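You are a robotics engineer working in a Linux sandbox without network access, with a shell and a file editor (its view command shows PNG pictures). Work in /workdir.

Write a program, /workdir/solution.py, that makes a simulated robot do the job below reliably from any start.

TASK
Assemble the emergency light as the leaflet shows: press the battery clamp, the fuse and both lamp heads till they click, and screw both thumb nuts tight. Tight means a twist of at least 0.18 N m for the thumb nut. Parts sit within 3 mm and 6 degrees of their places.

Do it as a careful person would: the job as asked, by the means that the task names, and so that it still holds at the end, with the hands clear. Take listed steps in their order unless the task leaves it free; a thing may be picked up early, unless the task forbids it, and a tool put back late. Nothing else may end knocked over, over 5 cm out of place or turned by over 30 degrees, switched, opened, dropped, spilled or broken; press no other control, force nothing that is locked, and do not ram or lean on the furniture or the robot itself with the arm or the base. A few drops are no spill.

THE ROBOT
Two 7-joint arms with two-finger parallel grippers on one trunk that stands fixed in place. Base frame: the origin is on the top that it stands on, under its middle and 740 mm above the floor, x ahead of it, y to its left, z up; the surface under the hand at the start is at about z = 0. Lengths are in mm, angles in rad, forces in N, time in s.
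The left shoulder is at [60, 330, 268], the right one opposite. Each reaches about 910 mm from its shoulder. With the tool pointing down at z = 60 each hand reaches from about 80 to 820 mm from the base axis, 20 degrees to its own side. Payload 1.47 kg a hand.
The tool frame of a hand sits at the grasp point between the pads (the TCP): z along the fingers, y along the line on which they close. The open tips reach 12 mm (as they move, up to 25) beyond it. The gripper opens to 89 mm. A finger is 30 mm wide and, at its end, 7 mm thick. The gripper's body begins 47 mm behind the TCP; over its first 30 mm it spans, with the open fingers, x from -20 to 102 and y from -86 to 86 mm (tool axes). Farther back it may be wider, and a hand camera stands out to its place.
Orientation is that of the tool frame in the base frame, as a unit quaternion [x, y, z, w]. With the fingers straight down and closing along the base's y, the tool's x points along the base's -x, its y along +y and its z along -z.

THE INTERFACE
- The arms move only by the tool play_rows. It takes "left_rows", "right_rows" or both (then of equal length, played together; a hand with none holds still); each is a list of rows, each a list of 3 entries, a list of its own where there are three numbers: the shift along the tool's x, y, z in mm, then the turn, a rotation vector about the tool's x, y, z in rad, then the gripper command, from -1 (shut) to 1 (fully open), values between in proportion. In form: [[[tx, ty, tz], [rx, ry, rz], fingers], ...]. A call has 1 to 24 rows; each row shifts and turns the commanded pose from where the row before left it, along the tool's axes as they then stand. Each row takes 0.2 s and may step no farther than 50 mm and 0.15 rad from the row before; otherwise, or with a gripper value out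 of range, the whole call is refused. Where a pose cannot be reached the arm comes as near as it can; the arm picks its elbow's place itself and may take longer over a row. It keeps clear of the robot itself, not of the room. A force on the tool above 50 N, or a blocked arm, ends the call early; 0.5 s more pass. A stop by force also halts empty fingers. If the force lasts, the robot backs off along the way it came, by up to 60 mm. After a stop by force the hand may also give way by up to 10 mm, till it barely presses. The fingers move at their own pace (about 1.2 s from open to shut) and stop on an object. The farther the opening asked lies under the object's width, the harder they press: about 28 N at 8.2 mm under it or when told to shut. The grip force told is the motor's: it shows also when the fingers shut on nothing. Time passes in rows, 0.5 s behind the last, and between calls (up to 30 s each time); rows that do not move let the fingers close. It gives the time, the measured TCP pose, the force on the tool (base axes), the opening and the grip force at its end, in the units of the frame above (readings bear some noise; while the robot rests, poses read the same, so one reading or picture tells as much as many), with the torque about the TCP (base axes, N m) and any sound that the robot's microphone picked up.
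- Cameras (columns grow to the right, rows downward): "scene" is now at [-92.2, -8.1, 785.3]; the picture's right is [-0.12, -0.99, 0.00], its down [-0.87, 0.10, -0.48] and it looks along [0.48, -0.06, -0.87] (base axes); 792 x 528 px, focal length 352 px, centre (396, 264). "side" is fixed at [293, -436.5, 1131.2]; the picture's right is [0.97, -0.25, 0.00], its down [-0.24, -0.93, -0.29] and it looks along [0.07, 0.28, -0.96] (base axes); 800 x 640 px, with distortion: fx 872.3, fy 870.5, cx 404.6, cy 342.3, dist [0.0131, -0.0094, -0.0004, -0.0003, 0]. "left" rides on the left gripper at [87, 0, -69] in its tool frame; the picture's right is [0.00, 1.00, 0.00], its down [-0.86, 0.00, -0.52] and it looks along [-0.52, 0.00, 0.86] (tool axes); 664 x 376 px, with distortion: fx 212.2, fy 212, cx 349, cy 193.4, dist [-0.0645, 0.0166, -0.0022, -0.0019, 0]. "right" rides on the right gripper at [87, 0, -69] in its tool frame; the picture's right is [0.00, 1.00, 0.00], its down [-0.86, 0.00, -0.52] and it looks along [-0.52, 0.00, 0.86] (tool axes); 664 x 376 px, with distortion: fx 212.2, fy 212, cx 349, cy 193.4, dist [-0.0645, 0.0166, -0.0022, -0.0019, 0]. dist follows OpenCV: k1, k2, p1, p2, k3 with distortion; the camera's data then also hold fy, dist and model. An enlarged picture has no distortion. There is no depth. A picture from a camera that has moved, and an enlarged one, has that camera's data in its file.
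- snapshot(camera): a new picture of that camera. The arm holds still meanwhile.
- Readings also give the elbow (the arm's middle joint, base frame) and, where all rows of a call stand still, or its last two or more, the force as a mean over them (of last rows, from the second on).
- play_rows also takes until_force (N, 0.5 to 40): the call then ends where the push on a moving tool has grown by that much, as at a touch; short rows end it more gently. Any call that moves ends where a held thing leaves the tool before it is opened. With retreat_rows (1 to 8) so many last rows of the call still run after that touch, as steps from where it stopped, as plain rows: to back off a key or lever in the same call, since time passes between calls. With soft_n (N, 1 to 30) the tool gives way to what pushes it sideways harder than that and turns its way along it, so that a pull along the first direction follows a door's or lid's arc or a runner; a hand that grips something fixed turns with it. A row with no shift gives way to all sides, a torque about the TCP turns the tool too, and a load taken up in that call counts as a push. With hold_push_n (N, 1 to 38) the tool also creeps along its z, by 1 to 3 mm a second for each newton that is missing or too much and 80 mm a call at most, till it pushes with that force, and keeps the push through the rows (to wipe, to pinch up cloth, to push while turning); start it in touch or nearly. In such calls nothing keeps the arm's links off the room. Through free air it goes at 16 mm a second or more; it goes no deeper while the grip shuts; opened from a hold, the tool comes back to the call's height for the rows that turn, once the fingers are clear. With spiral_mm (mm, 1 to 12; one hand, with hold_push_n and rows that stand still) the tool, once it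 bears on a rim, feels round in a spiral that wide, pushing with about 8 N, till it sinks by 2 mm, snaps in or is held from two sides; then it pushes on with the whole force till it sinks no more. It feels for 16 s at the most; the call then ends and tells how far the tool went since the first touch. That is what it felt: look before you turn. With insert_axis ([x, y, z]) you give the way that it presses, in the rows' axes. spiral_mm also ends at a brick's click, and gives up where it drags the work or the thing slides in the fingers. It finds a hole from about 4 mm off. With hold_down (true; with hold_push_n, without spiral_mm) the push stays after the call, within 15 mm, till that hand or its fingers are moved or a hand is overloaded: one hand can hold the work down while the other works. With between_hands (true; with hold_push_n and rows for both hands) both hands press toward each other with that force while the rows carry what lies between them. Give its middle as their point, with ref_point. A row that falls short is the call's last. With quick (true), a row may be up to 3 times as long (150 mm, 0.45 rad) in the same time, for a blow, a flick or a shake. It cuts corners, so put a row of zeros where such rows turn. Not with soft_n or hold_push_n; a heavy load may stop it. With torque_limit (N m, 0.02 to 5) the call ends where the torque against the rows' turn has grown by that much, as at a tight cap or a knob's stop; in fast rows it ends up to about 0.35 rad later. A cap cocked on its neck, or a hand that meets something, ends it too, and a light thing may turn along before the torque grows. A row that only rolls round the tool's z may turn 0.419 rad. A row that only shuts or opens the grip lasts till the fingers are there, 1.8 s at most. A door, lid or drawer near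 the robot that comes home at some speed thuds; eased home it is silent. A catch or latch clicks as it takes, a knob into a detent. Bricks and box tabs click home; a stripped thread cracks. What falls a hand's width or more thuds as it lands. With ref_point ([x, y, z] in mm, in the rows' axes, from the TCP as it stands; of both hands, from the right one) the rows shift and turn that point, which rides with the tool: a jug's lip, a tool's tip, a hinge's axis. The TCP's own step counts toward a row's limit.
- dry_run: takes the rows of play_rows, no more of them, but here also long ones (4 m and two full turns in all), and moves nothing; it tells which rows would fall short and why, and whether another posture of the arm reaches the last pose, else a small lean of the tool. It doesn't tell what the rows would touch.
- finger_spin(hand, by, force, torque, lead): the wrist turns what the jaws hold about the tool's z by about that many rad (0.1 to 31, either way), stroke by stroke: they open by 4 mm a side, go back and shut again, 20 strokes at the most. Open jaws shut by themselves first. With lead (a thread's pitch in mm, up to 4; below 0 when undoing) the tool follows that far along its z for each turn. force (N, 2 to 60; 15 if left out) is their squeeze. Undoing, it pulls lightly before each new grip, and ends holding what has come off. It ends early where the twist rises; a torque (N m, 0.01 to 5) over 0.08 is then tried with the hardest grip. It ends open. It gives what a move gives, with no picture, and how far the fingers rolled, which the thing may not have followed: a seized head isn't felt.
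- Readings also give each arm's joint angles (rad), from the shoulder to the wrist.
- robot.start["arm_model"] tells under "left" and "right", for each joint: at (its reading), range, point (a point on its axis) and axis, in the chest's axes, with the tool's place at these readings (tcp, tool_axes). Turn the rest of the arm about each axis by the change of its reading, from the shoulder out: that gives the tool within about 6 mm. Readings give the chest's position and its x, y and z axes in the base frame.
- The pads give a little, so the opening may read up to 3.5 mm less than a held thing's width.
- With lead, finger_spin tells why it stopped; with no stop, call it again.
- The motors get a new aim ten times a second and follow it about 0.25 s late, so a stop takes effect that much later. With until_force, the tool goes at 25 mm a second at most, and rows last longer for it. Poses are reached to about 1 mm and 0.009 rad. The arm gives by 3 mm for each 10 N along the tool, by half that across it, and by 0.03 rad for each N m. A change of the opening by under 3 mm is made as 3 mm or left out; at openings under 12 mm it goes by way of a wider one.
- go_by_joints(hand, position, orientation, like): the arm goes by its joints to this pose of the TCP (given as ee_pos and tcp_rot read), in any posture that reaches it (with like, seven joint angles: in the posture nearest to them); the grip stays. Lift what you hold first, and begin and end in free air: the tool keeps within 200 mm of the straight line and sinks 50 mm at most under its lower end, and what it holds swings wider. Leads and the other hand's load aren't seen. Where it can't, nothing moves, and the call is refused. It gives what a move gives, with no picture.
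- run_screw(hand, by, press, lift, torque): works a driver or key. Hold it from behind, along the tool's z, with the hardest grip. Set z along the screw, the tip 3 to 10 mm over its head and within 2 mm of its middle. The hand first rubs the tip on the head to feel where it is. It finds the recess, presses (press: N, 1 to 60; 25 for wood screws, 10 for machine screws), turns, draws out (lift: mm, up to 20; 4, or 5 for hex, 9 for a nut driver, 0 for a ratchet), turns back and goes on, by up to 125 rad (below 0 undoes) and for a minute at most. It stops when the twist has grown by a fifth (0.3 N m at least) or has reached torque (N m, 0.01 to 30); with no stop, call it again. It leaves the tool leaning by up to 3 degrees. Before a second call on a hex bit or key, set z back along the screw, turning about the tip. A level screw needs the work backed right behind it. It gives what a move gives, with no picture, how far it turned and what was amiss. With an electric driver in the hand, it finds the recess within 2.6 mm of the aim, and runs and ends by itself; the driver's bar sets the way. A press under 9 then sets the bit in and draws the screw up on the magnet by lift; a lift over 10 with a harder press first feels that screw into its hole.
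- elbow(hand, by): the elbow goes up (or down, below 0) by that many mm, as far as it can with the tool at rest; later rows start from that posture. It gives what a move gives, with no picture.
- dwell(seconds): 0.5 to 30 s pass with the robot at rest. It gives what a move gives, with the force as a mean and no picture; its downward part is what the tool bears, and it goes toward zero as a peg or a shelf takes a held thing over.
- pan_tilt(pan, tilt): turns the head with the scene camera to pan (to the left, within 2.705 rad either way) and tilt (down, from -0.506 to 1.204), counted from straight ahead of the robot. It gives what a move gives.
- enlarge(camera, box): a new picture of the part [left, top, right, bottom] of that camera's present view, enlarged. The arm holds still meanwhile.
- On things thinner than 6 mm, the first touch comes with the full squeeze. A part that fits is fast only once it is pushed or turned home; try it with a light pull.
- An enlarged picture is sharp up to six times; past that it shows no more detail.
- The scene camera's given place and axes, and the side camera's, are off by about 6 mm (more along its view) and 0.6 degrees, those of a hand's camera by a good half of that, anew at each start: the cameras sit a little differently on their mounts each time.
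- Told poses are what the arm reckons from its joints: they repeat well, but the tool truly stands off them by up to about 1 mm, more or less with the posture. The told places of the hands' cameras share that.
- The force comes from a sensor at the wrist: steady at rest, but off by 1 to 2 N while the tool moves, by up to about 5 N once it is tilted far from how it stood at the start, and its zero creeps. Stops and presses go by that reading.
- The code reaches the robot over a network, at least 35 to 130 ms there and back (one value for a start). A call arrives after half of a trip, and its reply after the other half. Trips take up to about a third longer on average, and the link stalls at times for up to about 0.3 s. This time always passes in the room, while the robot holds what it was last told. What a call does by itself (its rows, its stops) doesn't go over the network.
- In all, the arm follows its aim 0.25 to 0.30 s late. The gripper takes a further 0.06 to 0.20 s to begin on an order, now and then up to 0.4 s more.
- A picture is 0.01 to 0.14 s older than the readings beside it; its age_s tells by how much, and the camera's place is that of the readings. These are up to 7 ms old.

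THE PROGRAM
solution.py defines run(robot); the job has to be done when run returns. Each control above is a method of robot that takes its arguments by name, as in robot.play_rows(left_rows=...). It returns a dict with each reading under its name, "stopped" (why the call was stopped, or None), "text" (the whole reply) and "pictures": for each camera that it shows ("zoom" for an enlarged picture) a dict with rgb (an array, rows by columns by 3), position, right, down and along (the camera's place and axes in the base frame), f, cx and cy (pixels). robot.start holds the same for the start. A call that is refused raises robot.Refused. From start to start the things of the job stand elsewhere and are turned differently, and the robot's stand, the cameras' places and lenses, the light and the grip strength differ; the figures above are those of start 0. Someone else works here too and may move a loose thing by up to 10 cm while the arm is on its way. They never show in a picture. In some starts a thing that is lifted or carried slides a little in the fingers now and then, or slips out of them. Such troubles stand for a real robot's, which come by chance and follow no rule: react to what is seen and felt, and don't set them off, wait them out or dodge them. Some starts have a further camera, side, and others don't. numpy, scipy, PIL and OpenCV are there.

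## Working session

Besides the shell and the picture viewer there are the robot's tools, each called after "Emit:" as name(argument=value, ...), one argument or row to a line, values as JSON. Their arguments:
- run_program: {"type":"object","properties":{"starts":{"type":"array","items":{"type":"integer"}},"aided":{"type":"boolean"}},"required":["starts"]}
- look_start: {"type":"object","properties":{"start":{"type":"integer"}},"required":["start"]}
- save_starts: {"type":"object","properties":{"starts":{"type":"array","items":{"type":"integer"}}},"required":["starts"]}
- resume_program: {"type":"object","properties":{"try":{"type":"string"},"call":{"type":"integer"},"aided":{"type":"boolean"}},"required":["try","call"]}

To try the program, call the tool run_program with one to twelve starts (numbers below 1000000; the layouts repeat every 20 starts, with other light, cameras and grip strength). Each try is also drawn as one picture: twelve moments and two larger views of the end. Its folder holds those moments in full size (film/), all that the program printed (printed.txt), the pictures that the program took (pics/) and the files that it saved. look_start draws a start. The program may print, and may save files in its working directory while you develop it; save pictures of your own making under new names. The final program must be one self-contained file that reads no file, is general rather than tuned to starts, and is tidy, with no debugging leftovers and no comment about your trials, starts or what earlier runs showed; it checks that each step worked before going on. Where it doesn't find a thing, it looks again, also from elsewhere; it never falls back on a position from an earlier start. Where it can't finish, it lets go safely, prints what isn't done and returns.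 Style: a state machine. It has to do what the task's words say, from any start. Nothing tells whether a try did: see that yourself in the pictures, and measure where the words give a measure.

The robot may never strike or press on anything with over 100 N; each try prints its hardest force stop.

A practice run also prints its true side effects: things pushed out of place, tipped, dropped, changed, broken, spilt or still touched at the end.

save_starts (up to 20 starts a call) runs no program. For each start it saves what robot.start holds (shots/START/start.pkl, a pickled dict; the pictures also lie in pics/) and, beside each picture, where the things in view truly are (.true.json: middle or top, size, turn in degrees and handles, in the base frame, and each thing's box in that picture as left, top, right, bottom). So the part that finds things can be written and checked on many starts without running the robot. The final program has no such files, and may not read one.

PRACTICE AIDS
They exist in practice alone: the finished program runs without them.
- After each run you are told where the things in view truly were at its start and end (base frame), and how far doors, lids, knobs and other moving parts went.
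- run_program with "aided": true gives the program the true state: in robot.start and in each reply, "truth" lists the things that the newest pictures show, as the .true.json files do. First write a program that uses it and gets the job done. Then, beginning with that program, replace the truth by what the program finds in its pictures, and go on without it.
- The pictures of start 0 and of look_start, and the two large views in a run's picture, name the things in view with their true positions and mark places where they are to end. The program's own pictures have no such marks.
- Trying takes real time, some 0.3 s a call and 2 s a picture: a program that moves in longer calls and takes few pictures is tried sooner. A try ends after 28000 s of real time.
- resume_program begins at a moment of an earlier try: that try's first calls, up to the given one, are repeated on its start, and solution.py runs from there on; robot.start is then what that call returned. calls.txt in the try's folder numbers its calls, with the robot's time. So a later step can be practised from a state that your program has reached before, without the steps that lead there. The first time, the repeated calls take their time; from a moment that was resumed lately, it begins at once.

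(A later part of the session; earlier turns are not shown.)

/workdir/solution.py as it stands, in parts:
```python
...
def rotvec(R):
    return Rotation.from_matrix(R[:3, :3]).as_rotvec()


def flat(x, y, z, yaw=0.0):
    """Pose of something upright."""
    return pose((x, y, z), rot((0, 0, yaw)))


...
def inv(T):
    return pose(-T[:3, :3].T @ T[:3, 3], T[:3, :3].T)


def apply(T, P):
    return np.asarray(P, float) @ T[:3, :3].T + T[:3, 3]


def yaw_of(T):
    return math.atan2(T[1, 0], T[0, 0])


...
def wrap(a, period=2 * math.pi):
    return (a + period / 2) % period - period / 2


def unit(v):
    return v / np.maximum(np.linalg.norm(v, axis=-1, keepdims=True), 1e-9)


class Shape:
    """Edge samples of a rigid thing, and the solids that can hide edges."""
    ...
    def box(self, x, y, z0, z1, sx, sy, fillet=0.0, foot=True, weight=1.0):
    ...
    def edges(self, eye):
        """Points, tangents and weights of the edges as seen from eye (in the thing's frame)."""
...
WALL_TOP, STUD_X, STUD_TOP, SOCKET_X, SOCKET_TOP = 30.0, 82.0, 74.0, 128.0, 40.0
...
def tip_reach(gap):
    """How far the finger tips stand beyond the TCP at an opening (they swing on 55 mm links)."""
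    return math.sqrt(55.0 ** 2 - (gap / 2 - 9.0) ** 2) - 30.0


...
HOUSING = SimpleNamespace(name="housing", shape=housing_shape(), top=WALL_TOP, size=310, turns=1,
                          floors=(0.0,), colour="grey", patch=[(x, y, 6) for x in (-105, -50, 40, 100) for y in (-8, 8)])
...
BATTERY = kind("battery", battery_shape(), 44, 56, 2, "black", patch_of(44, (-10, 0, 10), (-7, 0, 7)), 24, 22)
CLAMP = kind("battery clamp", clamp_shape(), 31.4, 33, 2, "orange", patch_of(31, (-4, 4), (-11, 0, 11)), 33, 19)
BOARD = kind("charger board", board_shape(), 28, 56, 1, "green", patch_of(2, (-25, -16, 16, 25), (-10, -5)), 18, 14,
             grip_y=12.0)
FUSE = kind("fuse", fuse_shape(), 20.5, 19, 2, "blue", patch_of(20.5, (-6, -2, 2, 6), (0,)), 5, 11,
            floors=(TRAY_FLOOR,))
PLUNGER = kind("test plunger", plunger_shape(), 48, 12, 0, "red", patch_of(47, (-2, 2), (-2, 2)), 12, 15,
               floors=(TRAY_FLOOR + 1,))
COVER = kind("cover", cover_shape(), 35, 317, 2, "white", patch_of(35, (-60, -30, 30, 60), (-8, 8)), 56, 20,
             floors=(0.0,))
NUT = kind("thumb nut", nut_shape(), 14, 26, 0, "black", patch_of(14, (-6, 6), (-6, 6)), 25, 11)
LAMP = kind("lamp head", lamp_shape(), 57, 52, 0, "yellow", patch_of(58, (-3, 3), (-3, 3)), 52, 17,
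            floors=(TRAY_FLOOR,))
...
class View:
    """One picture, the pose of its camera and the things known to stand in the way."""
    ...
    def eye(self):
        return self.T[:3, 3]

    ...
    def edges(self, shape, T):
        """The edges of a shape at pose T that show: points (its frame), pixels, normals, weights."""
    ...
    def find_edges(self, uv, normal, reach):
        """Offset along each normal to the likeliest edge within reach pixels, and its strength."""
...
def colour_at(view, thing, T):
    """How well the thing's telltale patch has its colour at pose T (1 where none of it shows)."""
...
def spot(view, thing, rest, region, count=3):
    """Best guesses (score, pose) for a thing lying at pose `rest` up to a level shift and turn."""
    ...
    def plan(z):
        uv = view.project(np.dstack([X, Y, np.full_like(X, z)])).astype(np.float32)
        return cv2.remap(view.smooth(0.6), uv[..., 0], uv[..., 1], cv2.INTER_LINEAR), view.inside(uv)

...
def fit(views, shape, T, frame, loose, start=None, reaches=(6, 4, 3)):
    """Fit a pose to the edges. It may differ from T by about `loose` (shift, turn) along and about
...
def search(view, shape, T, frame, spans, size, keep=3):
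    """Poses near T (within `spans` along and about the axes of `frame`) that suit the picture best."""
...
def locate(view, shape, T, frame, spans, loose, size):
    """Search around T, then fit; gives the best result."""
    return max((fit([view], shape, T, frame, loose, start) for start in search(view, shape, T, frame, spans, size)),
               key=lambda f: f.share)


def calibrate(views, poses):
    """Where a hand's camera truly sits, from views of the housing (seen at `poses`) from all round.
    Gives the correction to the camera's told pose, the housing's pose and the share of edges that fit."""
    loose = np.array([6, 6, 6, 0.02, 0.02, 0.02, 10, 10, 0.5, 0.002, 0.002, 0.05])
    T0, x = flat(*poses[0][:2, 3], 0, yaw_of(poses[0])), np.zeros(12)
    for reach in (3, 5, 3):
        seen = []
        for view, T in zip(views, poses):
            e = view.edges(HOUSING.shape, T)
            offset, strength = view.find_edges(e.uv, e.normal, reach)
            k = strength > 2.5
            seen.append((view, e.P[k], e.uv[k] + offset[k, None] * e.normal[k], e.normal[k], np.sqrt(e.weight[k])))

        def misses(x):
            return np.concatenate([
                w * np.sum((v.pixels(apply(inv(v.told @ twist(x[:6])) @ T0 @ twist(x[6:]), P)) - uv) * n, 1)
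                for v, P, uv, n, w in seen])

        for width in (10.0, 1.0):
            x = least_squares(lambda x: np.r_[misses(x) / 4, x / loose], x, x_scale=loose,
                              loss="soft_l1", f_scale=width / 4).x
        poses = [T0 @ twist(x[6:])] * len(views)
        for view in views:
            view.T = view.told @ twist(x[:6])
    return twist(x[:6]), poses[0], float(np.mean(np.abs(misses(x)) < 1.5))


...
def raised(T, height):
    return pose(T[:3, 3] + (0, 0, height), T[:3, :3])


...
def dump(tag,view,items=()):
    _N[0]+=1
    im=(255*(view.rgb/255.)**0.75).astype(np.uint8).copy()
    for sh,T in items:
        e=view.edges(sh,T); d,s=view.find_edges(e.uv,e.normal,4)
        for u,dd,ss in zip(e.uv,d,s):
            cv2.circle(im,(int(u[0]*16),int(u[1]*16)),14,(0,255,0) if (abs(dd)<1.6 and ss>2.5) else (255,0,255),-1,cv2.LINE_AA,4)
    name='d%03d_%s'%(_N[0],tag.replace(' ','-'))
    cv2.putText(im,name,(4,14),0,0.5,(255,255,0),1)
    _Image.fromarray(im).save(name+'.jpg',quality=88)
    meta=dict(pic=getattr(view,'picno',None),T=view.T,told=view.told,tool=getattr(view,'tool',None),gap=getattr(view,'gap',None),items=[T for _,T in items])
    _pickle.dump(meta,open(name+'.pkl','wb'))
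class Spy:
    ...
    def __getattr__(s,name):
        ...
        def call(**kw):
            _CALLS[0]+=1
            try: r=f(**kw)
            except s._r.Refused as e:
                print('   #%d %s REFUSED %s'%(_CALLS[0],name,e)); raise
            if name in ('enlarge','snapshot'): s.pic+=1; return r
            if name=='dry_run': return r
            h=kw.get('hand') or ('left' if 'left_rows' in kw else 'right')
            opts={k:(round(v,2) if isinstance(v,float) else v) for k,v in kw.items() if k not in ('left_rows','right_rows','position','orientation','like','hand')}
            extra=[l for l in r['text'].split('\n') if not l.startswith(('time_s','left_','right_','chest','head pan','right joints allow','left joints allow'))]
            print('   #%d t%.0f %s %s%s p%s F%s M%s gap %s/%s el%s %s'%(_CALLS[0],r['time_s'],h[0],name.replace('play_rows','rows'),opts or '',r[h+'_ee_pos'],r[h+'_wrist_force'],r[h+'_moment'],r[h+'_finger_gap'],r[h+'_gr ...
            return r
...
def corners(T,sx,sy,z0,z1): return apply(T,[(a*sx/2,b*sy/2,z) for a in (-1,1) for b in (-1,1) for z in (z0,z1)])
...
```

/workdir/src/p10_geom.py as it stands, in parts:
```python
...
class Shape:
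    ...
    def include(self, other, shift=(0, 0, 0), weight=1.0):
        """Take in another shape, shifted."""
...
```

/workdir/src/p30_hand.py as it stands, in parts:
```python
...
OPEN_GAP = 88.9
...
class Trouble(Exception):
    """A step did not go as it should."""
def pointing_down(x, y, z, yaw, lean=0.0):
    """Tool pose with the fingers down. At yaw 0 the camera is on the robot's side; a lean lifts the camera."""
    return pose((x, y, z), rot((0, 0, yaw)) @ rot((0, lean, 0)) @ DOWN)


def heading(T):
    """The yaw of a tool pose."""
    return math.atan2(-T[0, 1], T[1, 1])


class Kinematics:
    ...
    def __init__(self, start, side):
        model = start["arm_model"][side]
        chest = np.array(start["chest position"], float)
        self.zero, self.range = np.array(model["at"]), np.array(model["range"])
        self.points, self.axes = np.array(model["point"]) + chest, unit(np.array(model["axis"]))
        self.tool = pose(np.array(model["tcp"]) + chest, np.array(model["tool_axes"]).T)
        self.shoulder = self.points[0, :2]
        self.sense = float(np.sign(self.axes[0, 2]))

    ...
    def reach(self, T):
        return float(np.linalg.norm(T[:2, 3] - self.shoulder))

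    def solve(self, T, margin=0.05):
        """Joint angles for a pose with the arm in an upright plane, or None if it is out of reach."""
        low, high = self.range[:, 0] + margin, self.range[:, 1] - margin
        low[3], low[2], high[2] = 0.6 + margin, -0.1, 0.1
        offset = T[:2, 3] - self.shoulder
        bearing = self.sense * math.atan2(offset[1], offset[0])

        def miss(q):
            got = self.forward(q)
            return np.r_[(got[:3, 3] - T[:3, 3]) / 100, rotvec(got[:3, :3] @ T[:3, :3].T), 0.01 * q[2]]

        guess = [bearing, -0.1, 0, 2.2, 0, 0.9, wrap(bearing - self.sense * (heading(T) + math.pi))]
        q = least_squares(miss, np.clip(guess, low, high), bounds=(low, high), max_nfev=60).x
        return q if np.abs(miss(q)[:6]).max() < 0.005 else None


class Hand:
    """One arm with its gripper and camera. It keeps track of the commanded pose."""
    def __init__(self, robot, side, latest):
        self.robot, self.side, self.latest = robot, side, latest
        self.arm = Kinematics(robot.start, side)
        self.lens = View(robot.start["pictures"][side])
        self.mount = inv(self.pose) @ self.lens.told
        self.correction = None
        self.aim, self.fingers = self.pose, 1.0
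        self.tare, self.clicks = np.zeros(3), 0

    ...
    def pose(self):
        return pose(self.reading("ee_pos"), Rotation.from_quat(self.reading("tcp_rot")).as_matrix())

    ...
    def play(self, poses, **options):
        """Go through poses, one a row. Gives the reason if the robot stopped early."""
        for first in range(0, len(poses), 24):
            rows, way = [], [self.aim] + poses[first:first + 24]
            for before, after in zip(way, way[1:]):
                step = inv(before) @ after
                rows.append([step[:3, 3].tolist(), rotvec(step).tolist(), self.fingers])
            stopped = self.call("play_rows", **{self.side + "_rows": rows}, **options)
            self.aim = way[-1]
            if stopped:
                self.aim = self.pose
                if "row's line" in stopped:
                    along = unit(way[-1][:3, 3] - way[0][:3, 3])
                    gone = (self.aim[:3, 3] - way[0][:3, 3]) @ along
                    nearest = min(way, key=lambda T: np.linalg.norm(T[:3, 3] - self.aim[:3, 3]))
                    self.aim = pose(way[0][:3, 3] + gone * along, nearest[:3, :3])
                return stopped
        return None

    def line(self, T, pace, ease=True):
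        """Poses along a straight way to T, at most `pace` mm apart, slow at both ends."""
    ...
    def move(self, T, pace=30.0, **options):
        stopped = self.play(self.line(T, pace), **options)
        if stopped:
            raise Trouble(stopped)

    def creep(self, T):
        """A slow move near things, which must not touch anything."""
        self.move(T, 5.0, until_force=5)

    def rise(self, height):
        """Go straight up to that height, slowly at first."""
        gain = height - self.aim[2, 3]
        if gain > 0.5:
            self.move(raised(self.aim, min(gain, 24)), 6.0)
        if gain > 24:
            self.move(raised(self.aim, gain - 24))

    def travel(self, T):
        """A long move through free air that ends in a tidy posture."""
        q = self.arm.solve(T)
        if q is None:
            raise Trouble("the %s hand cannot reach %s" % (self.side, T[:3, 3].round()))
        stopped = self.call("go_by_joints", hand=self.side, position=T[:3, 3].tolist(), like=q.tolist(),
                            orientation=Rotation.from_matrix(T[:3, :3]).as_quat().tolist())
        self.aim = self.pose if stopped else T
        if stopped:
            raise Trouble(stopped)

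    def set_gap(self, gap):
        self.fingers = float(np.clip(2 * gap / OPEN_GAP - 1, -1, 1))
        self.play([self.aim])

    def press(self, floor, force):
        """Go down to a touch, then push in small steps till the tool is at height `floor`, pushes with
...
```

```bash
cd /workdir && python3 - <<'E'
p='src/p30_hand.py'; s=open(p).read()
s=s.replace('''    def solve(self, T, margin=0.05):
        """Joint angles for a pose with the arm in an upright plane, or None if it is out of reach."""
        low, high = self.range[:, 0] + margin, self.range[:, 1] - margin
        low[3], low[2], high[2] = 0.6 + margin, -0.1, 0.1
''','''    def solve(self, T, spare=0.0):
        """Joint angles for a pose with the arm in an upright plane, or None if it is out of reach.
        With spare=1 the joints keep some room for corrections."""
        margin = 0.02 + spare * np.array([0.1, 0.1, 0.1, 0.07, 0.1, 0.1, 0.2])
        low, high = self.range[:, 0] + margin, self.range[:, 1] - margin
        low[2], high[2], low[3] = -0.1, 0.1, 0.58 + 0.2 * spare
''')
s=s.replace('''        stopped = self.call("go_by_joints", hand=self.side, position=T[:3, 3].tolist(), like=q.tolist(),
                            orientation=Rotation.from_matrix(T[:3, :3]).as_quat().tolist())
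        self.aim''','''        stopped = self.call("go_by_joints", hand=self.side, position=T[:3, 3].tolist(), like=q.tolist(),
                            orientation=Rotation.from_matrix(T[:3, :3]).as_quat().tolist())
        self.aim''')
open(p,'w').write(s)
E
cat > src/p40_job.py <<'E'
# ---------------------------------------------------------------- the job

CLEAR = 105.0           # a carried part's foot stays this high, over everything on the table
FREE = 150.0            # an empty hand moves about at this height or more
NUT_TORQUE, NUT_PITCH = 0.27, 1.0
FIT_FORCE, GRIP_PRESS, FINGER_PRESS = 18.0, 30.0, 44.0
TROUBLES_A_STEP = 10
LEANS = (0.0, 0.3, 0.45, 0.6)
NUDGES = ((0, 0), (0, 0), (0, 0.9), (0, -0.9), (1.0, 0), (-1.0, 0))
TABLE = (130, 680, -560, 560)
PARKS = {"right": pointing_down(300, -440, 300, -math.pi / 2), "left": pointing_down(300, 440, 300, math.pi)}
LOOKOUTS = (("right", 360, -290), ("right", 380, -20), ("left", 380, 280), ("right", 330, -360))


def step(thing, seat, way, fastening=None):
    """seat: where the part ends in the housing's frame; way: how far above that it first meets the others."""
    return SimpleNamespace(thing=thing, seat=np.array(seat, float), way=way, fastening=fastening)


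LEAFLET = (
    step(BATTERY, (-40, 0, 6), 16),
    step(CLAMP, (-40, 0, 21.6), 29, "click"),
    step(BOARD, (41, 0, 12), 8),
    step(FUSE, (41, -16, 17.7), 7, "click"),
    step(PLUNGER, (0, 0, 18), 12),
    step(COVER, (0, 0, 24), 18),
    step(NUT, (-STUD_X, 0, 59), 15, "screw"),
    step(NUT, (STUD_X, 0, 59), 15, "screw"),
    step(LAMP, (-SOCKET_X, 0, 24.7), 15.5, "click"),
    step(LAMP, (SOCKET_X, 0, 24.7), 15.5, "click"),
)


def grip_on(thing, flip=0.0, lean=0.0):
    """The tool's pose in the thing's frame. With a lean, the tips' lower corners go no deeper for it."""
    lift = max(0.0, 11 * math.sin(lean) - 6 * (1 - math.cos(lean)) - 1.5)
    pads = pointing_down(0, thing.grip_y, thing.top - thing.depth + 6 + lift, flip, lean)
    return pads @ pose((0, 0, 6 - tip_reach(thing.width)))


def upright(T):
    return flat(*T[:3, 3], yaw_of(T))


def outline(thing, T):
    return corners(T, min(thing.box[0], 200), thing.box[1], 0, thing.top)


class Job:
    """The state machine. Each state is a method that gives the next state."""

    def __init__(self, robot):
        self.robot, latest = robot, dict(robot.start)
        self.hands = {side: Hand(robot, side, latest) for side in ("right", "left")}
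        self.hand = self.hands["right"]
        self.todo, self.placed = list(LEAFLET), Shape()
        self.housing, self.housing_sure = None, False
        self.part = self.grip = self.held = None
        self.begin_step()

    def run(self):
        state = self.find_housing
        while state:
            try:
                state = state()
            except (Trouble, self.robot.Refused) as trouble:
                print("Trouble in %s: %s" % (state.__name__, trouble))
                self.troubles += 1
                if state == self.give_up:
                    break
                state = self.back_off if self.troubles <= TROUBLES_A_STEP else self.give_up
        for left in self.todo:
            print("Not done:", left.thing.name)

    # -------- helpers

    def begin_step(self):
        self.troubles = self.misfits = self.presses = self.lookout = 0
        self.fastened, self.seat_turn, self.guesses = False, 0.0, []

    @property
    def step(self):
        return self.todo[0]

    @property
    def thing(self):
        return self.step.thing

    @property
    def seat(self):
        return flat(*apply(self.housing, self.step.seat), yaw_of(self.housing) + self.seat_turn)

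    @property
    def goal(self):
        """The tool's pose with the held part in its seat."""
        return self.seat @ inv(self.held)

    def assembly(self):
        """The housing with the parts that are in it, as one kind of thing."""
        whole = SimpleNamespace(**vars(HOUSING))
        whole.shape = Shape().include(HOUSING.shape).include(self.placed, weight=0.5)
        return whole

    def park(self, hand):
        if np.linalg.norm(hand.aim[:3, 3] - PARKS[hand.side][:3, 3]) > 5:
            hand.rise(FREE)
            hand.travel(PARKS[hand.side])

    def use(self, hand):
        for other in self.hands.values():
            if other is not hand:
                self.park(other)
        self.hand = hand
        return hand

    def holding(self):
        return self.held is not None and abs(self.hand.gap - self.thing.width) < 3.5

    def check_hold(self):
        if not self.holding():
            raise Trouble("the %s is not in the fingers" % self.thing.name)

    def release(self):
        self.hand.set_gap(max(12.5, self.thing.width + 9))
        self.held = None

    def look(self, points, margin):
        view = self.hand.look(points, margin)
        if self.held is not None:
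            view.blockers.append((self.thing.whole, view.tool @ self.held))
        return view

    def sight_part(self, slack):
        """A close look at the part where it is believed to stand, to within `slack` mm."""
        thing, T = self.thing, self.part
        view = self.look(outline(thing, T), slack + 5)
        view.blockers.append((self.assembly().shape, self.housing))
        turn = min(0.25, 3 * slack / thing.size) if thing.turns else 0
        found = locate(view, thing.shape, T, T @ pose((0, 0, thing.top)), (slack, slack, 0, 0, 0, turn),
                       (20, 20, 0.5, 0.01, 0.01, 2 * turn), thing.size)
        if found.share < 0.55 or colour_at(view, thing, found.T) < 0.4:
            raise Trouble("the %s is not where it was seen" % thing.name)
        self.part = flat(*found.T[:2, 3], T[2, 3], yaw_of(found.T))

    def sight_held(self, view):
        """Measure how the part sits in the fingers, where it may have slid."""
        thing, T = self.thing, view.tool @ self.held
        view.blockers = view.blockers[:1] + [(self.assembly().shape, self.housing)]
        pads = flat(*apply(view.tool, (0, 0, tip_reach(thing.width) - 8)), heading(view.tool))
        found = fit([view], thing.whole, T, pads, (0.5, 0.5, 1.0, 0.01, 0.02, 0.01))
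        if found.share < 0.85:
            slid = locate(view, thing.whole, T, pads, (5, 0, 14, 0, min(0.3, 30 / thing.size), 0),
                          (3, 0.5, 10, 0.01, 0.3, 0.01), max(thing.size, thing.top))
            found = slid if slid.share > found.share + 0.08 else found
        if found.share < 0.45:
            raise Trouble("cannot see how the %s sits in the fingers" % thing.name)
        self.held = inv(view.tool) @ found.T
        view.blockers[1] = (thing.whole, found.T)

    def sight_housing(self, view):
        """Measure the housing anew, exactly around the present seat."""
        T, frame = flat(*self.housing[:2, 3], 0, yaw_of(self.housing)), self.seat
        for slack in (4, 40):
            found = locate(view, self.assembly().shape, T, frame, (slack, slack, 0, 0, 0, slack / 300),
                           (slack, slack, 0.4, 0.002, 0.002, slack / 200), 200)
            if found.share > 0.6:
                view.blockers.append((self.placed, found.T))
                self.housing = fit([view], HOUSING.shape, found.T, frame, (0.7, 0.7, 0.2, 0.001, 0.001, 0.002)).T
                view.blockers.pop()
                return
        self.housing_sure = False
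        raise Trouble("the housing is not where it was seen")

    def choose_grip(self):
        """The hand, grip and ways round that have both the part and its seat well within reach."""
        thing, self.seat_turn = self.thing, 0.0
        part = self.part if thing.turns else flat(*self.part[:3, 3])
        turns = {0: np.arange(4) * math.pi / 2, 1: (0.0,), 2: (0.0, math.pi)}[thing.turns]

        def best(hand, T, grip, turns):
            other = PARKS["left" if hand.side == "right" else "right"]
            ways = []
            for turn in turns:
                tool = T @ flat(0, 0, 0, turn) @ grip
                cost = 0.3 * abs(wrap(heading(tool) + 2.0)) + max(0.0, hand.arm.reach(tool) - 600) / 50
                if hand.arm.reach(tool) < 725 and np.linalg.norm(tool[:2, 3] - other[:2, 3]) > 220:
                    ways.append((cost, turn, tool))
            for cost, turn, tool in sorted(ways, key=lambda way: way[0]):
                if all(hand.arm.solve(raised(tool, up), 1) is not None for up in (0, CLEAR - T[2, 3])):
                    return cost, turn
            return math.inf, 0.0

        for lean in LEANS:
            plans = []
            for hand, flip in itertools.product(self.hands.values(), (0.0, math.pi) if thing.turns == 1 else (0.0,)):
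                grip = grip_on(thing, flip, lean)
                pick, place = best(hand, part, grip, turns), best(hand, self.seat, grip, turns[::2] if not thing.turns else turns)
                plans.append((pick[0] + place[0] + 0.5 * (hand.side == "left"), hand, grip, pick[1], place[1]))
            cost, hand, self.grip, turn, self.seat_turn = min(plans, key=lambda plan: plan[0])
            if cost < math.inf:
                self.part = part @ flat(0, 0, 0, turn)
                return hand
        raise Trouble("no hand reaches both the %s and its seat" % thing.name)

    def scene_view(self):
        for hand in self.hands.values():
            self.park(hand)
        return View(self.robot.snapshot(camera="scene")["pictures"]["scene"])

    def next_view(self, thing):
        """A wide view, each time from another place, and the part of the table that it shows."""
        lookouts = ((None,) if thing.size > 100 else ()) + LOOKOUTS
        lookout = lookouts[self.lookout % len(lookouts)]
        self.lookout += 1
        if lookout is None:
            return self.scene_view(), TABLE
        side, x, y = lookout
        holder = self.hand
        hand = self.use(self.hands[side])
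        hand.rise(FREE)
        hand.travel(pointing_down(x, y - 60, 300, -math.pi / 2, 0.3))
        view = hand.look(corners(flat(x, y, 0), 380, 360, 0, 0))
        self.hand = holder if self.held is not None else hand
        return view, (x - 200, x + 200, y - 190, y + 190)

    # -------- states

    def find_housing(self):
        view, region = self.next_view(HOUSING)
        score, T = spot(view, self.assembly(), np.eye(4), region)[0]
        if score < 0.4:
            raise Trouble("the housing does not show")
        if self.housing is not None and abs(wrap(yaw_of(T) - yaw_of(self.housing))) > math.pi / 2 and self.placed.rows:
            T = T @ flat(0, 0, 0, math.pi)
        self.housing, self.housing_sure = T, True
        return self.resume

    def resume(self):
        if not self.housing_sure:
            return self.find_housing
        if any(hand.correction is None for hand in self.hands.values()):
            return self.calibrate_camera
        if not self.todo:
            return self.finish
        return self.carry if self.holding() else self.find

    def calibrate_camera(self):
        """Look at the empty housing from all round, which tells where the hand's camera truly sits."""
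        hand = self.use(self.hands["left" if self.hands["left"].correction is None else "right"])
        sense = 1 if hand.side == "right" else -1
        along = wrap(yaw_of(self.housing) + math.pi / 2, math.pi)
        H, views, poses = self.housing, [], []
        self.housing_sure = False
        for turns, shift, z in ((1, 0, 150), (2, 0, 150), (3, 0, 150), (3, 60, 130), (3, -70, 180)):
            spot_on = flat(*H[:2, 3], 0, along) @ pose((0, sense * shift, 20))
            T = pointing_down(*spot_on[:2, 3], z, along + sense * turns * math.pi / 2)
            hand.move(T) if views else hand.travel(T)
            view = hand.look(spot_on[:3, 3], 75)
            found = locate(view, HOUSING.shape, H, spot_on, (12, 12, 0, 0, 0, 0.02) if views else (35, 35, 0, 0, 0, 0.08),
                           (20, 20, 6, 0.02, 0.02, 0.1), 200)
            if found.share < 0.5:
                raise Trouble("the housing is not where it was seen")
            H = H if views else flat(*found.T[:2, 3], 0, yaw_of(found.T))
            views.append(view)
            poses.append(found.T)
        correction, H, share = calibrate(views, poses)
        if share < 0.85:
            raise Trouble("the views of the housing do not agree")
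        hand.correction, self.housing, self.housing_sure = correction, H, True
        self.begin_step()
        return self.resume

    def find(self):
        thing = self.thing
        if not self.guesses:
            view, region = self.next_view(thing)
            guesses = spot(view, thing, flat(0, 0, thing.floor), region)
            least = max(0.42, guesses[0][0] - 0.15)
            self.guesses = sorted((T for score, T in guesses if score > least),
                                  key=lambda T: np.linalg.norm(T[:2, 3] - self.seat[:2, 3]))
        if not self.guesses:
            raise Trouble("the %s does not show" % thing.name)
        self.part = self.guesses.pop(0)
        return self.pick

    def pick(self):
        thing = self.thing
        hand = self.use(self.choose_grip())
        hand.rise(FREE)
        hand.travel(raised(self.part @ self.grip, CLEAR - self.part[2, 3]))
        hand.set_gap(thing.width + 13)
        self.sight_part(35 if thing.size > 100 else 8)
        over = thing.depth + 10
        hand.move(raised(self.part @ self.grip, CLEAR - self.part[2, 3]))
        hand.creep(raised(self.part @ self.grip, over))
        self.sight_part(2)
        hand.move(raised(self.part @ self.grip, over - 4), 3.0)
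        hand.creep(self.part @ self.grip)
        hand.set_gap(0)
        missed = (inv(hand.pose) @ self.part @ self.grip)[:3, 3]
        self.held = pose(missed * (1, 0, 1)) @ inv(self.grip)
        self.check_hold()
        self.guesses, self.lookout, self.fastened = [], 0, False
        return self.carry

    def carry(self):
        thing, hand = self.thing, self.use(self.hand)
        hand.rise(hand.aim[2, 3] + CLEAR - (hand.aim @ self.held)[2, 3])
        self.check_hold()
        aside = pose()
        if thing is COVER:
            toward = unit(self.housing[:3, 1]) * -np.sign(self.housing[0, 1])
            aside = pose(130 * toward)
        hand.travel(aside @ raised(self.goal, CLEAR - self.seat[2, 3]))
        self.check_hold()
        self.sight_held(self.look(outline(thing, hand.pose @ self.held), 14))
        self.sight_housing(self.look(corners(self.seat, 220 if thing is COVER else 130, 100, -10, 10), 0))
        hand.move(raised(self.goal, CLEAR - self.seat[2, 3]))
        return self.insert

    def insert(self):
        thing, hand, way = self.thing, self.hand, self.step.way
        hand.creep(raised(self.goal, way + 10))
        self.check_hold()
        view = self.look(np.r_[outline(thing, hand.pose @ self.held), outline(thing, self.seat)], 22)
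        self.sight_held(view)
        if thing is not COVER:
            self.sight_housing(view)
        nudge = self.housing[:3, :2] @ NUDGES[self.misfits % len(NUDGES)]
        goal, clicks = pose(nudge) @ self.goal, hand.clicks
        hand.move(raised(goal, way + 3), 3.0)
        fastening = self.step.fastening
        short = hand.press(goal[2, 3] - 2.5, GRIP_PRESS if fastening == "click" else FIT_FORCE) - goal[2, 3]
        self.fastened = fastening is None or (fastening == "click" and hand.clicks > clicks)
        self.check_hold()
        if short > {None: 2.5, "click": 9.0, "screw": 9.0}[fastening]:
            self.misfits += 1
            raise Trouble("the %s stops %.1f mm short" % (thing.name, short))
        self.release()
        self.rest_height = max(0.0, short)
        return self.check if self.fastened else self.screw if fastening == "screw" else self.press_home

    def press_home(self):
        """Press on the part's top with shut fingers."""
        thing, hand = self.thing, self.hand
        self.presses += 1
        spot_on = apply(self.seat, (40 if thing is COVER else 0, thing.grip_y, thing.top + tip_reach(0)))
        home = pointing_down(*spot_on, heading(hand.aim))
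        hand.rise(home[2, 3] + self.rest_height + 12)
        hand.set_gap(0)
        hand.move(raised(home, self.rest_height + 8), 6.0)
        clicks, clicking = hand.clicks, self.step.fastening == "click"
        hand.press(home[2, 3] - 4, FINGER_PRESS if clicking else FIT_FORCE)
        self.fastened = self.fastened or hand.clicks > clicks
        hand.rise(home[2, 3] + 14)
        hand.set_gap(thing.width + 30)
        return self.check

    def screw(self):
        hand, height = self.hand, self.rest_height
        x, y, z = (self.seat @ grip_on(NUT))[:3, 3]
        for _ in range(7):
            hand.move(pointing_down(x, y, z + max(1.0, height), heading(hand.aim)), 4.0)
            stopped = hand.call("finger_spin", hand=hand.side, by=31, force=15, torque=NUT_TORQUE, lead=NUT_PITCH)
            hand.aim, hand.fingers = hand.pose, 2 * hand.gap / OPEN_GAP - 1
            height = min(height, hand.aim[2, 3] - z)
            if stopped and "twist" in stopped:
                self.fastened = True
                break
        return self.check

    def check(self):
        """Look at the part from two heights and see that it sits in its place."""
        thing, hand = self.thing, self.hand
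        views = []
        for height in (25, 90):
            hand.rise(self.seat[2, 3] + thing.top + tip_reach(hand.gap) + height - 15)
            views.append(self.look(outline(thing, self.seat), 12 if height < 50 else 45))
        views[1].blockers.append((thing.shape, self.seat))
        self.sight_housing(views[1])
        views[1].blockers.pop()
        for view in views:
            view.blockers.append((self.assembly().shape, self.housing))
        seat, turn = self.seat, 0.1 if thing.turns else 0
        starts = search(views[1], thing.shape, seat, seat, (5, 5, 0, 0, 0, 0), thing.size)
        found = max((fit(views, thing.shape, seat, seat, (4, 4, 4, 0.04, 0.04, turn), start, (12, 8, 5, 3))
                     for start in starts), key=lambda f: f.share)
        if found.share < 0.5:
            raise Trouble("the %s does not show in its seat" % thing.name)
        off = inv(seat) @ found.T
        middle = apply(off, (0, 0, thing.top / 2)) - (0, 0, thing.top / 2)
        aside, self.rest_height = np.linalg.norm(middle[:2]), max(0.0, middle[2])
        if aside < 2.3 and abs(middle[2]) < 2.0 and np.linalg.norm(rotvec(off)) < 0.08 and self.fastened:
            print("The %s is in place." % thing.name)
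            self.placed.include(thing.shape, self.step.seat)
            self.todo.pop(0)
            self.begin_step()
            return self.resume
        if aside < 2.3 and self.presses < 2 and thing not in (NUT, PLUNGER):
            return self.press_home
        self.guesses, self.presses = [upright(found.T)], 0
        raise Trouble("the %s is not home" % thing.name)

    def back_off(self):
        """After a trouble: get clear, with the part if it is still held."""
        hand = self.hand
        if not self.holding():
            self.held = None
            if hand.aim[2, 3] < FREE and hand.fingers < 0 and hand.gap > 3:
                hand.set_gap(hand.gap + 8)
            hand.rise(FREE)
        return self.resume

    def finish(self):
        for hand in self.hands.values():
            self.park(hand)
        if not self.todo:
            print("The emergency light is assembled.")

    def give_up(self):
        """Put a held part back where it came from, and get the hands clear."""
        hand = self.hand
        if self.holding():
            back = self.part @ inv(self.held)
            hand.rise(hand.aim[2, 3] + CLEAR - (hand.aim @ self.held)[2, 3])
            hand.travel(raised(back, CLEAR - self.part[2, 3]))
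            hand.play(hand.line(raised(back, -2), 3.0), until_force=4)
            self.release()
        return self.finish()


def run(robot):
    Job(robot).run()
E
cat > dev/hooks.py <<'E'


# ======== development hooks (not part of the final program)
import pickle as _pickle, json as _json, time as _time, sys as _sys
from PIL import Image as _Image
np.set_printoptions(suppress=True, linewidth=200)
_N=[0]; _CALLS=[0]; _JOB=[None]
def fmt(T): return '%s r%s'%(T[:3,3].round(2).tolist(),rotvec(T).round(3).tolist())
def dump(tag,view,items=()):
    _N[0]+=1
    im=(255*(view.rgb/255.)**0.75).astype(np.uint8).copy()
    for sh,T in items:
        e=view.edges(sh,T); d,s=view.find_edges(e.uv,e.normal,4)
        for u,dd,ss in zip(e.uv,d,s):
            cv2.circle(im,(int(u[0]*16),int(u[1]*16)),14,(0,255,0) if (abs(dd)<1.6 and ss>2.5) else (255,0,255),-1,cv2.LINE_AA,4)
    name='d%03d_%s'%(_N[0],tag.replace(' ','-'))
    cv2.putText(im,name,(4,14),0,0.5,(255,255,0),1)
    _Image.fromarray(im).save(name+'.jpg',quality=85)
    meta=dict(T=view.T,told=view.told,tool=getattr(view,'tool',None),items=[T for _,T in items],call=_CALLS[0],gap=_JOB[0].hand.gap)
    _pickle.dump(meta,open(name+'.pkl','wb'))
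    return name[:4]
class Spy:
    def __init__(s,robot): s._r=robot; s.start=robot.start; s.Refused=robot.Refused; s.log=open('log.jsonl','w')
    def __getattr__(s,name):
        f=getattr(s._r,name)
        def call(**kw):
            _CALLS[0]+=1
            try: r=f(**kw)
            except s._r.Refused as e:
                print('   #%d %s REFUSED %s'%(_CALLS[0],name,e)); raise
            extra=[l for l in r['text'].split('\n') if not l.startswith(('time_s','left_','right_','chest','head pan','right joints allow','left joints allow','stops so far'))]
            s.log.write(_json.dumps(dict(n=_CALLS[0],name=name,kw=kw,r={k:v for k,v in r.items() if k not in('pictures','text')},extra=extra),default=str)+'\n'); s.log.flush()
            if name in ('enlarge','snapshot','dry_run','pan_tilt'):
                if 'heard' in r['text']: print('   #%d'%_CALLS[0],name,extra)
                return r
            h=kw.get('hand') or ('left' if 'left_rows' in kw else 'right')
            opts={k:(round(v,2) if isinstance(v,float) else v) for k,v in kw.items() if k not in ('left_rows','right_rows','position','orientation','like','hand')}
            extra=' | '.join(extra).replace("the force on the tool changed by as much as was asked; the commanded pose now lies on the row's line, as far along as the tool got",'TOUCH')
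            who=_sys._getframe(3).f_code.co_name
            print('   #%d t%.0f %s %s/%s%s p%s F%s gap %s/%s %s'%(_CALLS[0],r['time_s'],h[0],name.replace('play_rows','rows'),who,opts or '',r[h+'_ee_pos'],r[h+'_wrist_force'],r[h+'_finger_gap'],r[h+'_gripper_force'],extra))
            return r
        return call
def _wrap_fn(name):
    f=globals()[name]
    def g(*a,**k):
        t=_time.process_time(); r=f(*a,**k); who=_sys._getframe(1).f_code.co_name
        if name=='spot':
            print('  spot',a[1].name,[(round(s,2),T[:3,3].round().tolist(),round(yaw_of(T),2)) for s,T in r],dump('spot '+a[1].name,a[0],[(a[1].shape,T) for s,T in r[:2]]),'%.1fs'%(_time.process_time()-t))
        elif name=='calibrate': print('  calibrate',fmt(r[0]),fmt(r[1]),round(r[2],3))
        elif who!='<genexpr>' or _sys._getframe(2).f_code.co_name!='locate':
            v=a[0][-1] if name=='fit' else a[0]
            print('  %s/%s'%(name,who),'d',fmt(inv(a[3])@r.T@inv(a[2])@a[3]),'at',r.T[:3,3].round(1).tolist(),'share %.2f n%d'%(r.share,r.count),dump(who.strip('<>')+' '+_JOB[0].todo[0].thing.name,v,[(a[1],r.T)]),'%.1fs'%(_time.process_time()-t))
        return r
    globals()[name]=g
for _n in ('spot','fit','locate','calibrate'): _wrap_fn(_n)
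def _wrap_state(name):
    f=getattr(Job,name)
    def g(self):
        print('==',name,self.todo[0].thing.name if self.todo else '','#%d'%_CALLS[0]); 
        _pickle.dump({k:v for k,v in vars(self).items() if isinstance(v,(np.ndarray,int,float,bool,type(None)))}|dict(left=len(self.todo),side=self.hand.side,state=name,hands={s:(h.correction,h.aim,h.fingers) for s,h in self.hands.items()}),open('state%04d.pkl'%_CALLS[0],'wb'))
        return f(self)
    g.__name__=name; setattr(Job,name,g)
for _n in STATES if 'STATES' in globals() else ('find_housing','calibrate_camera','find','pick','carry','insert','press_home','screw','check','back_off','finish','give_up'): _wrap_state(_n)
def run(robot):
    job=Job(Spy(robot)); _JOB[0]=job
    job.run()
E
cat > build.sh <<'E'
#!/bin/bash
cd /workdir
if [ "$1" = final ]; then cat src/p*.py > solution.py; else cat src/p*.py dev/hooks.py "$@" > solution.py; fi
python3 -c "import ast;ast.parse(open('/workdir/solution.py').read())" && wc -l solution.py
E
chmod +x build.sh; ./build.sh; python3 -m pyflakes solution.py 2>/dev/null | head
```

```text
1392 solution.py
```

Emit:
run_program(
  starts=[0,6],
)

```text
start 0: the program ran to its end; ended at 398 s after 261 calls; force stops 0; side effects: none; picture: runs/006_start0/film.png
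truly, at the start (base frame, mm): emergency light housing middle [453.0, 46.0, 37.0], turned -90.0 degrees; backup battery middle [317.0, -316.0, 26.0], turned -95.0 degrees; charger board middle [325.0, -227.0, 18.0], turned -95.0 degrees; test plunger middle [389.0, -393.0, 29.0], turned -95.0 degrees; light cover middle [348.0, 282.0, 18.0], turned 1.0 degrees; battery clamp middle [311.0, -393.0, 20.0], turned -95.0 degrees; blade fuse middle [238.0, -355.0, 14.0], turned -95.0 degrees; thumb nut middle [251.0, -210.0, 11.0], turned -95.0 degrees; lamp head middle [403.0, -228.0, 33.0], turned -95.0 degrees; thumb nut middle [245.0, -280.0, 11.0], turned -95.0 degrees; lamp head middle [396.0, -313.0, 33.0], turned -95.0 degrees; light parts tray middle [323.0, -302.0, 10.0], turned -95.0 degrees; emergency light leaflet middle [585.0, -344.0, 133.0], turned -90.0 degrees
truly, at the end (base frame, mm): emergency light housing middle [453.0, 46.0, 37.0], turned -90.0 degrees; backup battery middle [453.0, 86.0, 28.0], turned -90.0 degrees; charger board middle [453.0, 5.0, 26.0], turned -90.0 degrees; test plunger middle [389.0, -393.0, 29.0], turned -95.0 degrees; light cover middle [348.0, 282.0, 18.0], turned 1.0 degrees; battery clamp middle [453.0, 86.0, 38.0], turned -90.0 degrees; blade fuse middle [238.0, -355.0, 14.0], turned -95.0 degrees; thumb nut middle [251.0, -210.0, 11.0], turned -95.0 degrees; lamp head middle [403.0, -228.0, 33.0], turned -95.0 degrees; thumb nut middle [245.0, -280.0, 11.0], turned -95.0 degrees; lamp head middle [396.0, -313.0, 33.0], turned -95.0 degrees; light parts tray middle [323.0, -302.0, 10.0], turned -95.0 degrees; emergency light leaflet middle [585.0, -344.0, 133.0], turned -90.0 degrees
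ht_part d [-0.04, 0.41, 0.06] r[0.0, 0.001, 0.005] at [238.3, -355.4, 4.1] share 0.53 n74 d080 0.2s
Trouble in pick: the fuse is not where it was seen
== back_off fuse #241
   #242 t364 r rows/set_gap p[236.7, -366.3, 59.0] F[0.0, -0.3, 0.2] gap 26.0/0.0 
   #243 t366 r rows/move p[236.9, -366.3, 82.6] F[0.0, -0.4, 0.0] gap 26.0/0.1 
   #244 t368 r rows/move p[236.6, -366.2, 150.2] F[0.1, -0.1, -0.1] gap 26.0/0.1 
== find fuse #244
   #245 t369 r go_by_joints/next_view p[359.6, -349.9, 300.5] F[-0.1, 0.0, -0.3] gap 26.0/0.0 
  spot fuse [(0.68, [238.0, -355.0, 4.0], 1.4), (0.46, [305.0, -178.0, 4.0], 3.0), (0.45, [279.0, -176.0, 4.0], 3.0)] d081 0.2s
== pick fuse #246
   #247 t372 r go_by_joints/pick p[235.8, -365.7, 140.4] F[1.0, -0.2, 0.3] gap 26.0/0.0 
   #248 t373 r rows/set_gap p[236.1, -365.5, 140.3] F[0.4, -0.2, 0.0] gap 18.1/0.1 
  locate/sight_part d [0.34, -0.43, 0.05] r[-0.0, 0.001, 0.081] at [237.5, -355.2, 4.0] share 0.94 n74 d082 0.2s
   #250 t375 r rows/move p[236.3, -366.0, 140.1] F[0.0, -0.3, 0.2] gap 18.1/0.0 
   #251 t380 r rows/move{'until_force': 5} p[236.2, -366.3, 59.4] F[0.3, -0.2, 0.0] gap 18.1/0.1 
  locate/sight_part d [0.27, 0.51, 0.04] r[0.0, 0.0, -0.019] at [238.0, -355.6, 4.0] share 0.53 n74 d083 0.2s
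Trouble in pick: the fuse is not where it was seen
== back_off fuse #252
   #253 t381 r rows/set_gap p[236.2, -366.3, 59.5] F[0.2, -0.3, 0.2] gap 26.0/0.0 
   #254 t383 r rows/move p[236.3, -366.5, 83.1] F[0.1, -0.1, 0.2] gap 26.0/0.2 
   #255 t385 r rows/move p[236.4, -366.0, 149.8] F[0.5, -0.6, 0.0] gap 26.0/0.1 
== find fuse #255
   #256 t388 r go_by_joints/next_view p[379.7, -80.3, 300.2] F[0.1, -0.5, 0.3] gap 26.0/0.2 
  spot fuse [(0.37, [222.0, -178.0, 4.0], 1.4), (0.21, [221.0, -188.0, 4.0], 1.4), (0.19, [224.0, -168.0, 4.0], 1.2)] d084 0.2s
Trouble in find: the fuse does not show
== back_off fuse #257
== find fuse #257
   #258 t390 r go_by_joints/park p[299.8, -441.2, 299.2] F[0.4, -0.4, 0.5] gap 26.0/0.0 
   #259 t394 l go_by_joints/next_view p[379.7, 219.6, 300.2] F[-0.2, 0.2, -0.4] gap 26.0/0.0 
  spot fuse [(0.15, [497.0, 121.0, 4.0], 1.6), (0.15, [491.0, 186.0, 4.0], 1.6), (0.15, [450.0, 199.0, 4.0], 0.0)] d085 0.3s
Trouble in find: the fuse does not show
== give_up fuse #260
== finish fuse #260
   #261 t398 l go_by_joints/park p[299.8, 439.8, 300.0] F[0.6, -0.3, -0.5] gap 26.0/0.0 
Not done: fuse
Not done: test plunger
Not done: cover
Not done: thumb nut
Not done: thumb nut
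Not done: lamp head
Not done: lamp head

start 6: the program ran to its end; ended at 403 s after 254 calls; force stops 0; side effects: none; picture: runs/006_start6/film.png
truly, at the start (base frame, mm): emergency light housing middle [505.0, 79.0, 37.0], turned -94.0 degrees; backup battery middle [385.0, -255.0, 26.0], turned -90.0 degrees; charger board middle [385.0, -165.0, 18.0], turned -90.0 degrees; test plunger middle [463.0, -325.0, 29.0], turned -90.0 degrees; light cover middle [385.0, 342.0, 18.0], turned 9.0 degrees; battery clamp middle [385.0, -332.0, 20.0], turned -90.0 degrees; blade fuse middle [310.0, -300.0, 14.0], turned -90.0 degrees; thumb nut middle [310.0, -155.0, 11.0], turned -90.0 degrees; lamp head middle [463.0, -160.0, 33.0], turned -90.0 degrees; thumb nut middle [310.0, -225.0, 11.0], turned -90.0 degrees; lamp head middle [463.0, -245.0, 33.0], turned -90.0 degrees; light parts tray middle [390.0, -240.0, 10.0], turned -90.0 degrees; emergency light leaflet middle [622.0, -320.0, 133.0], turned -90.0 degrees
truly, at the end (base frame, mm): emergency light housing middle [505.0, 79.0, 37.0], turned -94.0 degrees; backup battery middle [508.0, 119.0, 28.0], turned -94.0 degrees; charger board middle [324.0, -291.0, 23.0], turned -87.0 degrees; test plunger middle [463.0, -325.0, 29.0], turned -90.0 degrees; light cover middle [385.0, 342.0, 18.0], turned 9.0 degrees; battery clamp middle [508.0, 119.0, 38.0], turned -95.0 degrees; blade fuse middle [309.0, -292.0, 29.0], turned -88.0 degrees; thumb nut middle [310.0, -155.0, 11.0], turned -90.0 degrees; lamp head middle [463.0, -160.0, 33.0], turned -90.0 degrees; thumb nut middle [310.0, -225.0, 11.0], turned -90.0 degrees; lamp head middle [463.0, -245.0, 33.0], turned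 -90.0 degrees; light parts tray middle [390.0, -240.0, 10.0], turned -90.0 degrees; emergency light leaflet middle [622.0, -320.0, 133.0], turned -90.0 degrees
gap 5.1/26.8 
  spot housing [(0.28, [544.0, -206.0, 0.0], -1.56), (0.27, [558.0, -374.0, 0.0], 1.5), (0.26, [474.0, -204.0, 0.0], 1.57)] d092 1.4s
Trouble in find_housing: the housing does not show
== back_off fuse #237
== find_housing fuse #237
   #238 t372 r go_by_joints/next_view p[380.6, -79.8, 300.0] F[-0.2, 0.1, -0.4] gap 5.1/26.5 
  spot housing [(0.41, [500.0, 68.0, 0.0], -1.64), (0.34, [508.0, 114.0, 0.0], -1.69), (0.3, [494.0, -10.0, 0.0], -1.66)] d093 0.9s
== carry fuse #239
   #240 t375 r go_by_joints/carry p[480.6, 30.8, 110.4] F[-0.2, 0.0, -0.3] gap 5.1/26.5 
  fit/sight_held d [0.02, -0.0, 0.06] r[0.001, -0.0, -0.003] at [481.5, 28.3, 104.8] share 0.49 n87 d094 0.0s
  locate/sight_held d [0.26, 0.05, 1.92] r[0.0, -0.08, -0.003] at [481.7, 28.9, 107.2] share 0.53 n84 d095 0.3s
  locate/sight_housing d [-1.99, 3.18, -0.08] r[-0.0, 0.0, -0.012] at [503.8, 69.5, -0.1] share 0.24 n580 d096 0.2s
  locate/sight_housing d [-11.95, 3.29, -0.04] r[-0.0, -0.0, -0.013] at [504.6, 79.5, -0.1] share 0.55 n579 d097 0.5s
Trouble in carry: the housing is not where it was seen
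== back_off fuse #242
== find_housing fuse #242
   #243 t378 r rows/move p[480.5, 30.9, 134.9] F[-0.3, 0.1, -0.3] gap 5.1/26.4 
   #244 t379 r rows/move p[481.1, 30.8, 150.1] F[-0.2, 0.1, -0.6] gap 5.1/26.9 
   #245 t382 r go_by_joints/park p[299.8, -440.0, 299.9] F[-0.1, -0.2, -0.7] gap 5.1/27.2 
   #246 t385 l go_by_joints/next_view p[380.3, 220.3, 299.7] F[0.1, 0.0, -0.4] gap 88.7/0.0 
  spot housing [(0.38, [386.0, 336.0, 0.0], 0.15), (0.33, [428.0, 344.0, 0.0], 0.15), (0.32, [328.0, 328.0, 0.0], -2.98)] d098 1.2s
Trouble in find_housing: the housing does not show
== give_up fuse #247
   #248 t388 r go_by_joints/give_up p[308.8, -297.8, 110.4] F[-0.3, 0.0, -0.4] gap 5.1/26.9 
   #249 t393 r rows/give_up{'until_force': 4} p[309.5, -297.8, 54.0] F[-0.2, -0.1, -0.3] gap 5.1/26.8 stopped in row 22 (right hand): TOUCH
   #250 t394 r rows/set_gap p[309.6, -297.9, 54.0] F[-0.2, -0.1, 0.4] gap 13.9/0.1 
== finish fuse #250
   #251 t396 r rows/move p[309.3, -297.8, 77.7] F[-0.4, -0.1, 0.3] gap 13.9/0.1 
   #252 t398 r rows/move p[309.1, -297.8, 149.9] F[-0.3, -0.2, 0.3] gap 13.9/0.2 
   #253 t400 r go_by_joints/park p[300.1, -440.6, 300.3] F[-0.2, 0.2, 0.8] gap 13.9/0.1 
   #254 t403 l go_by_joints/park p[300.2, 439.8, 300.0] F[0.1, -0.1, -0.1] gap 88.7/0.0 
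Not done: fuse
Not done: test plunger
Not done: cover
Not done: thumb nut
Not done: thumb nut
Not done: lamp head
Not done: lamp head
```

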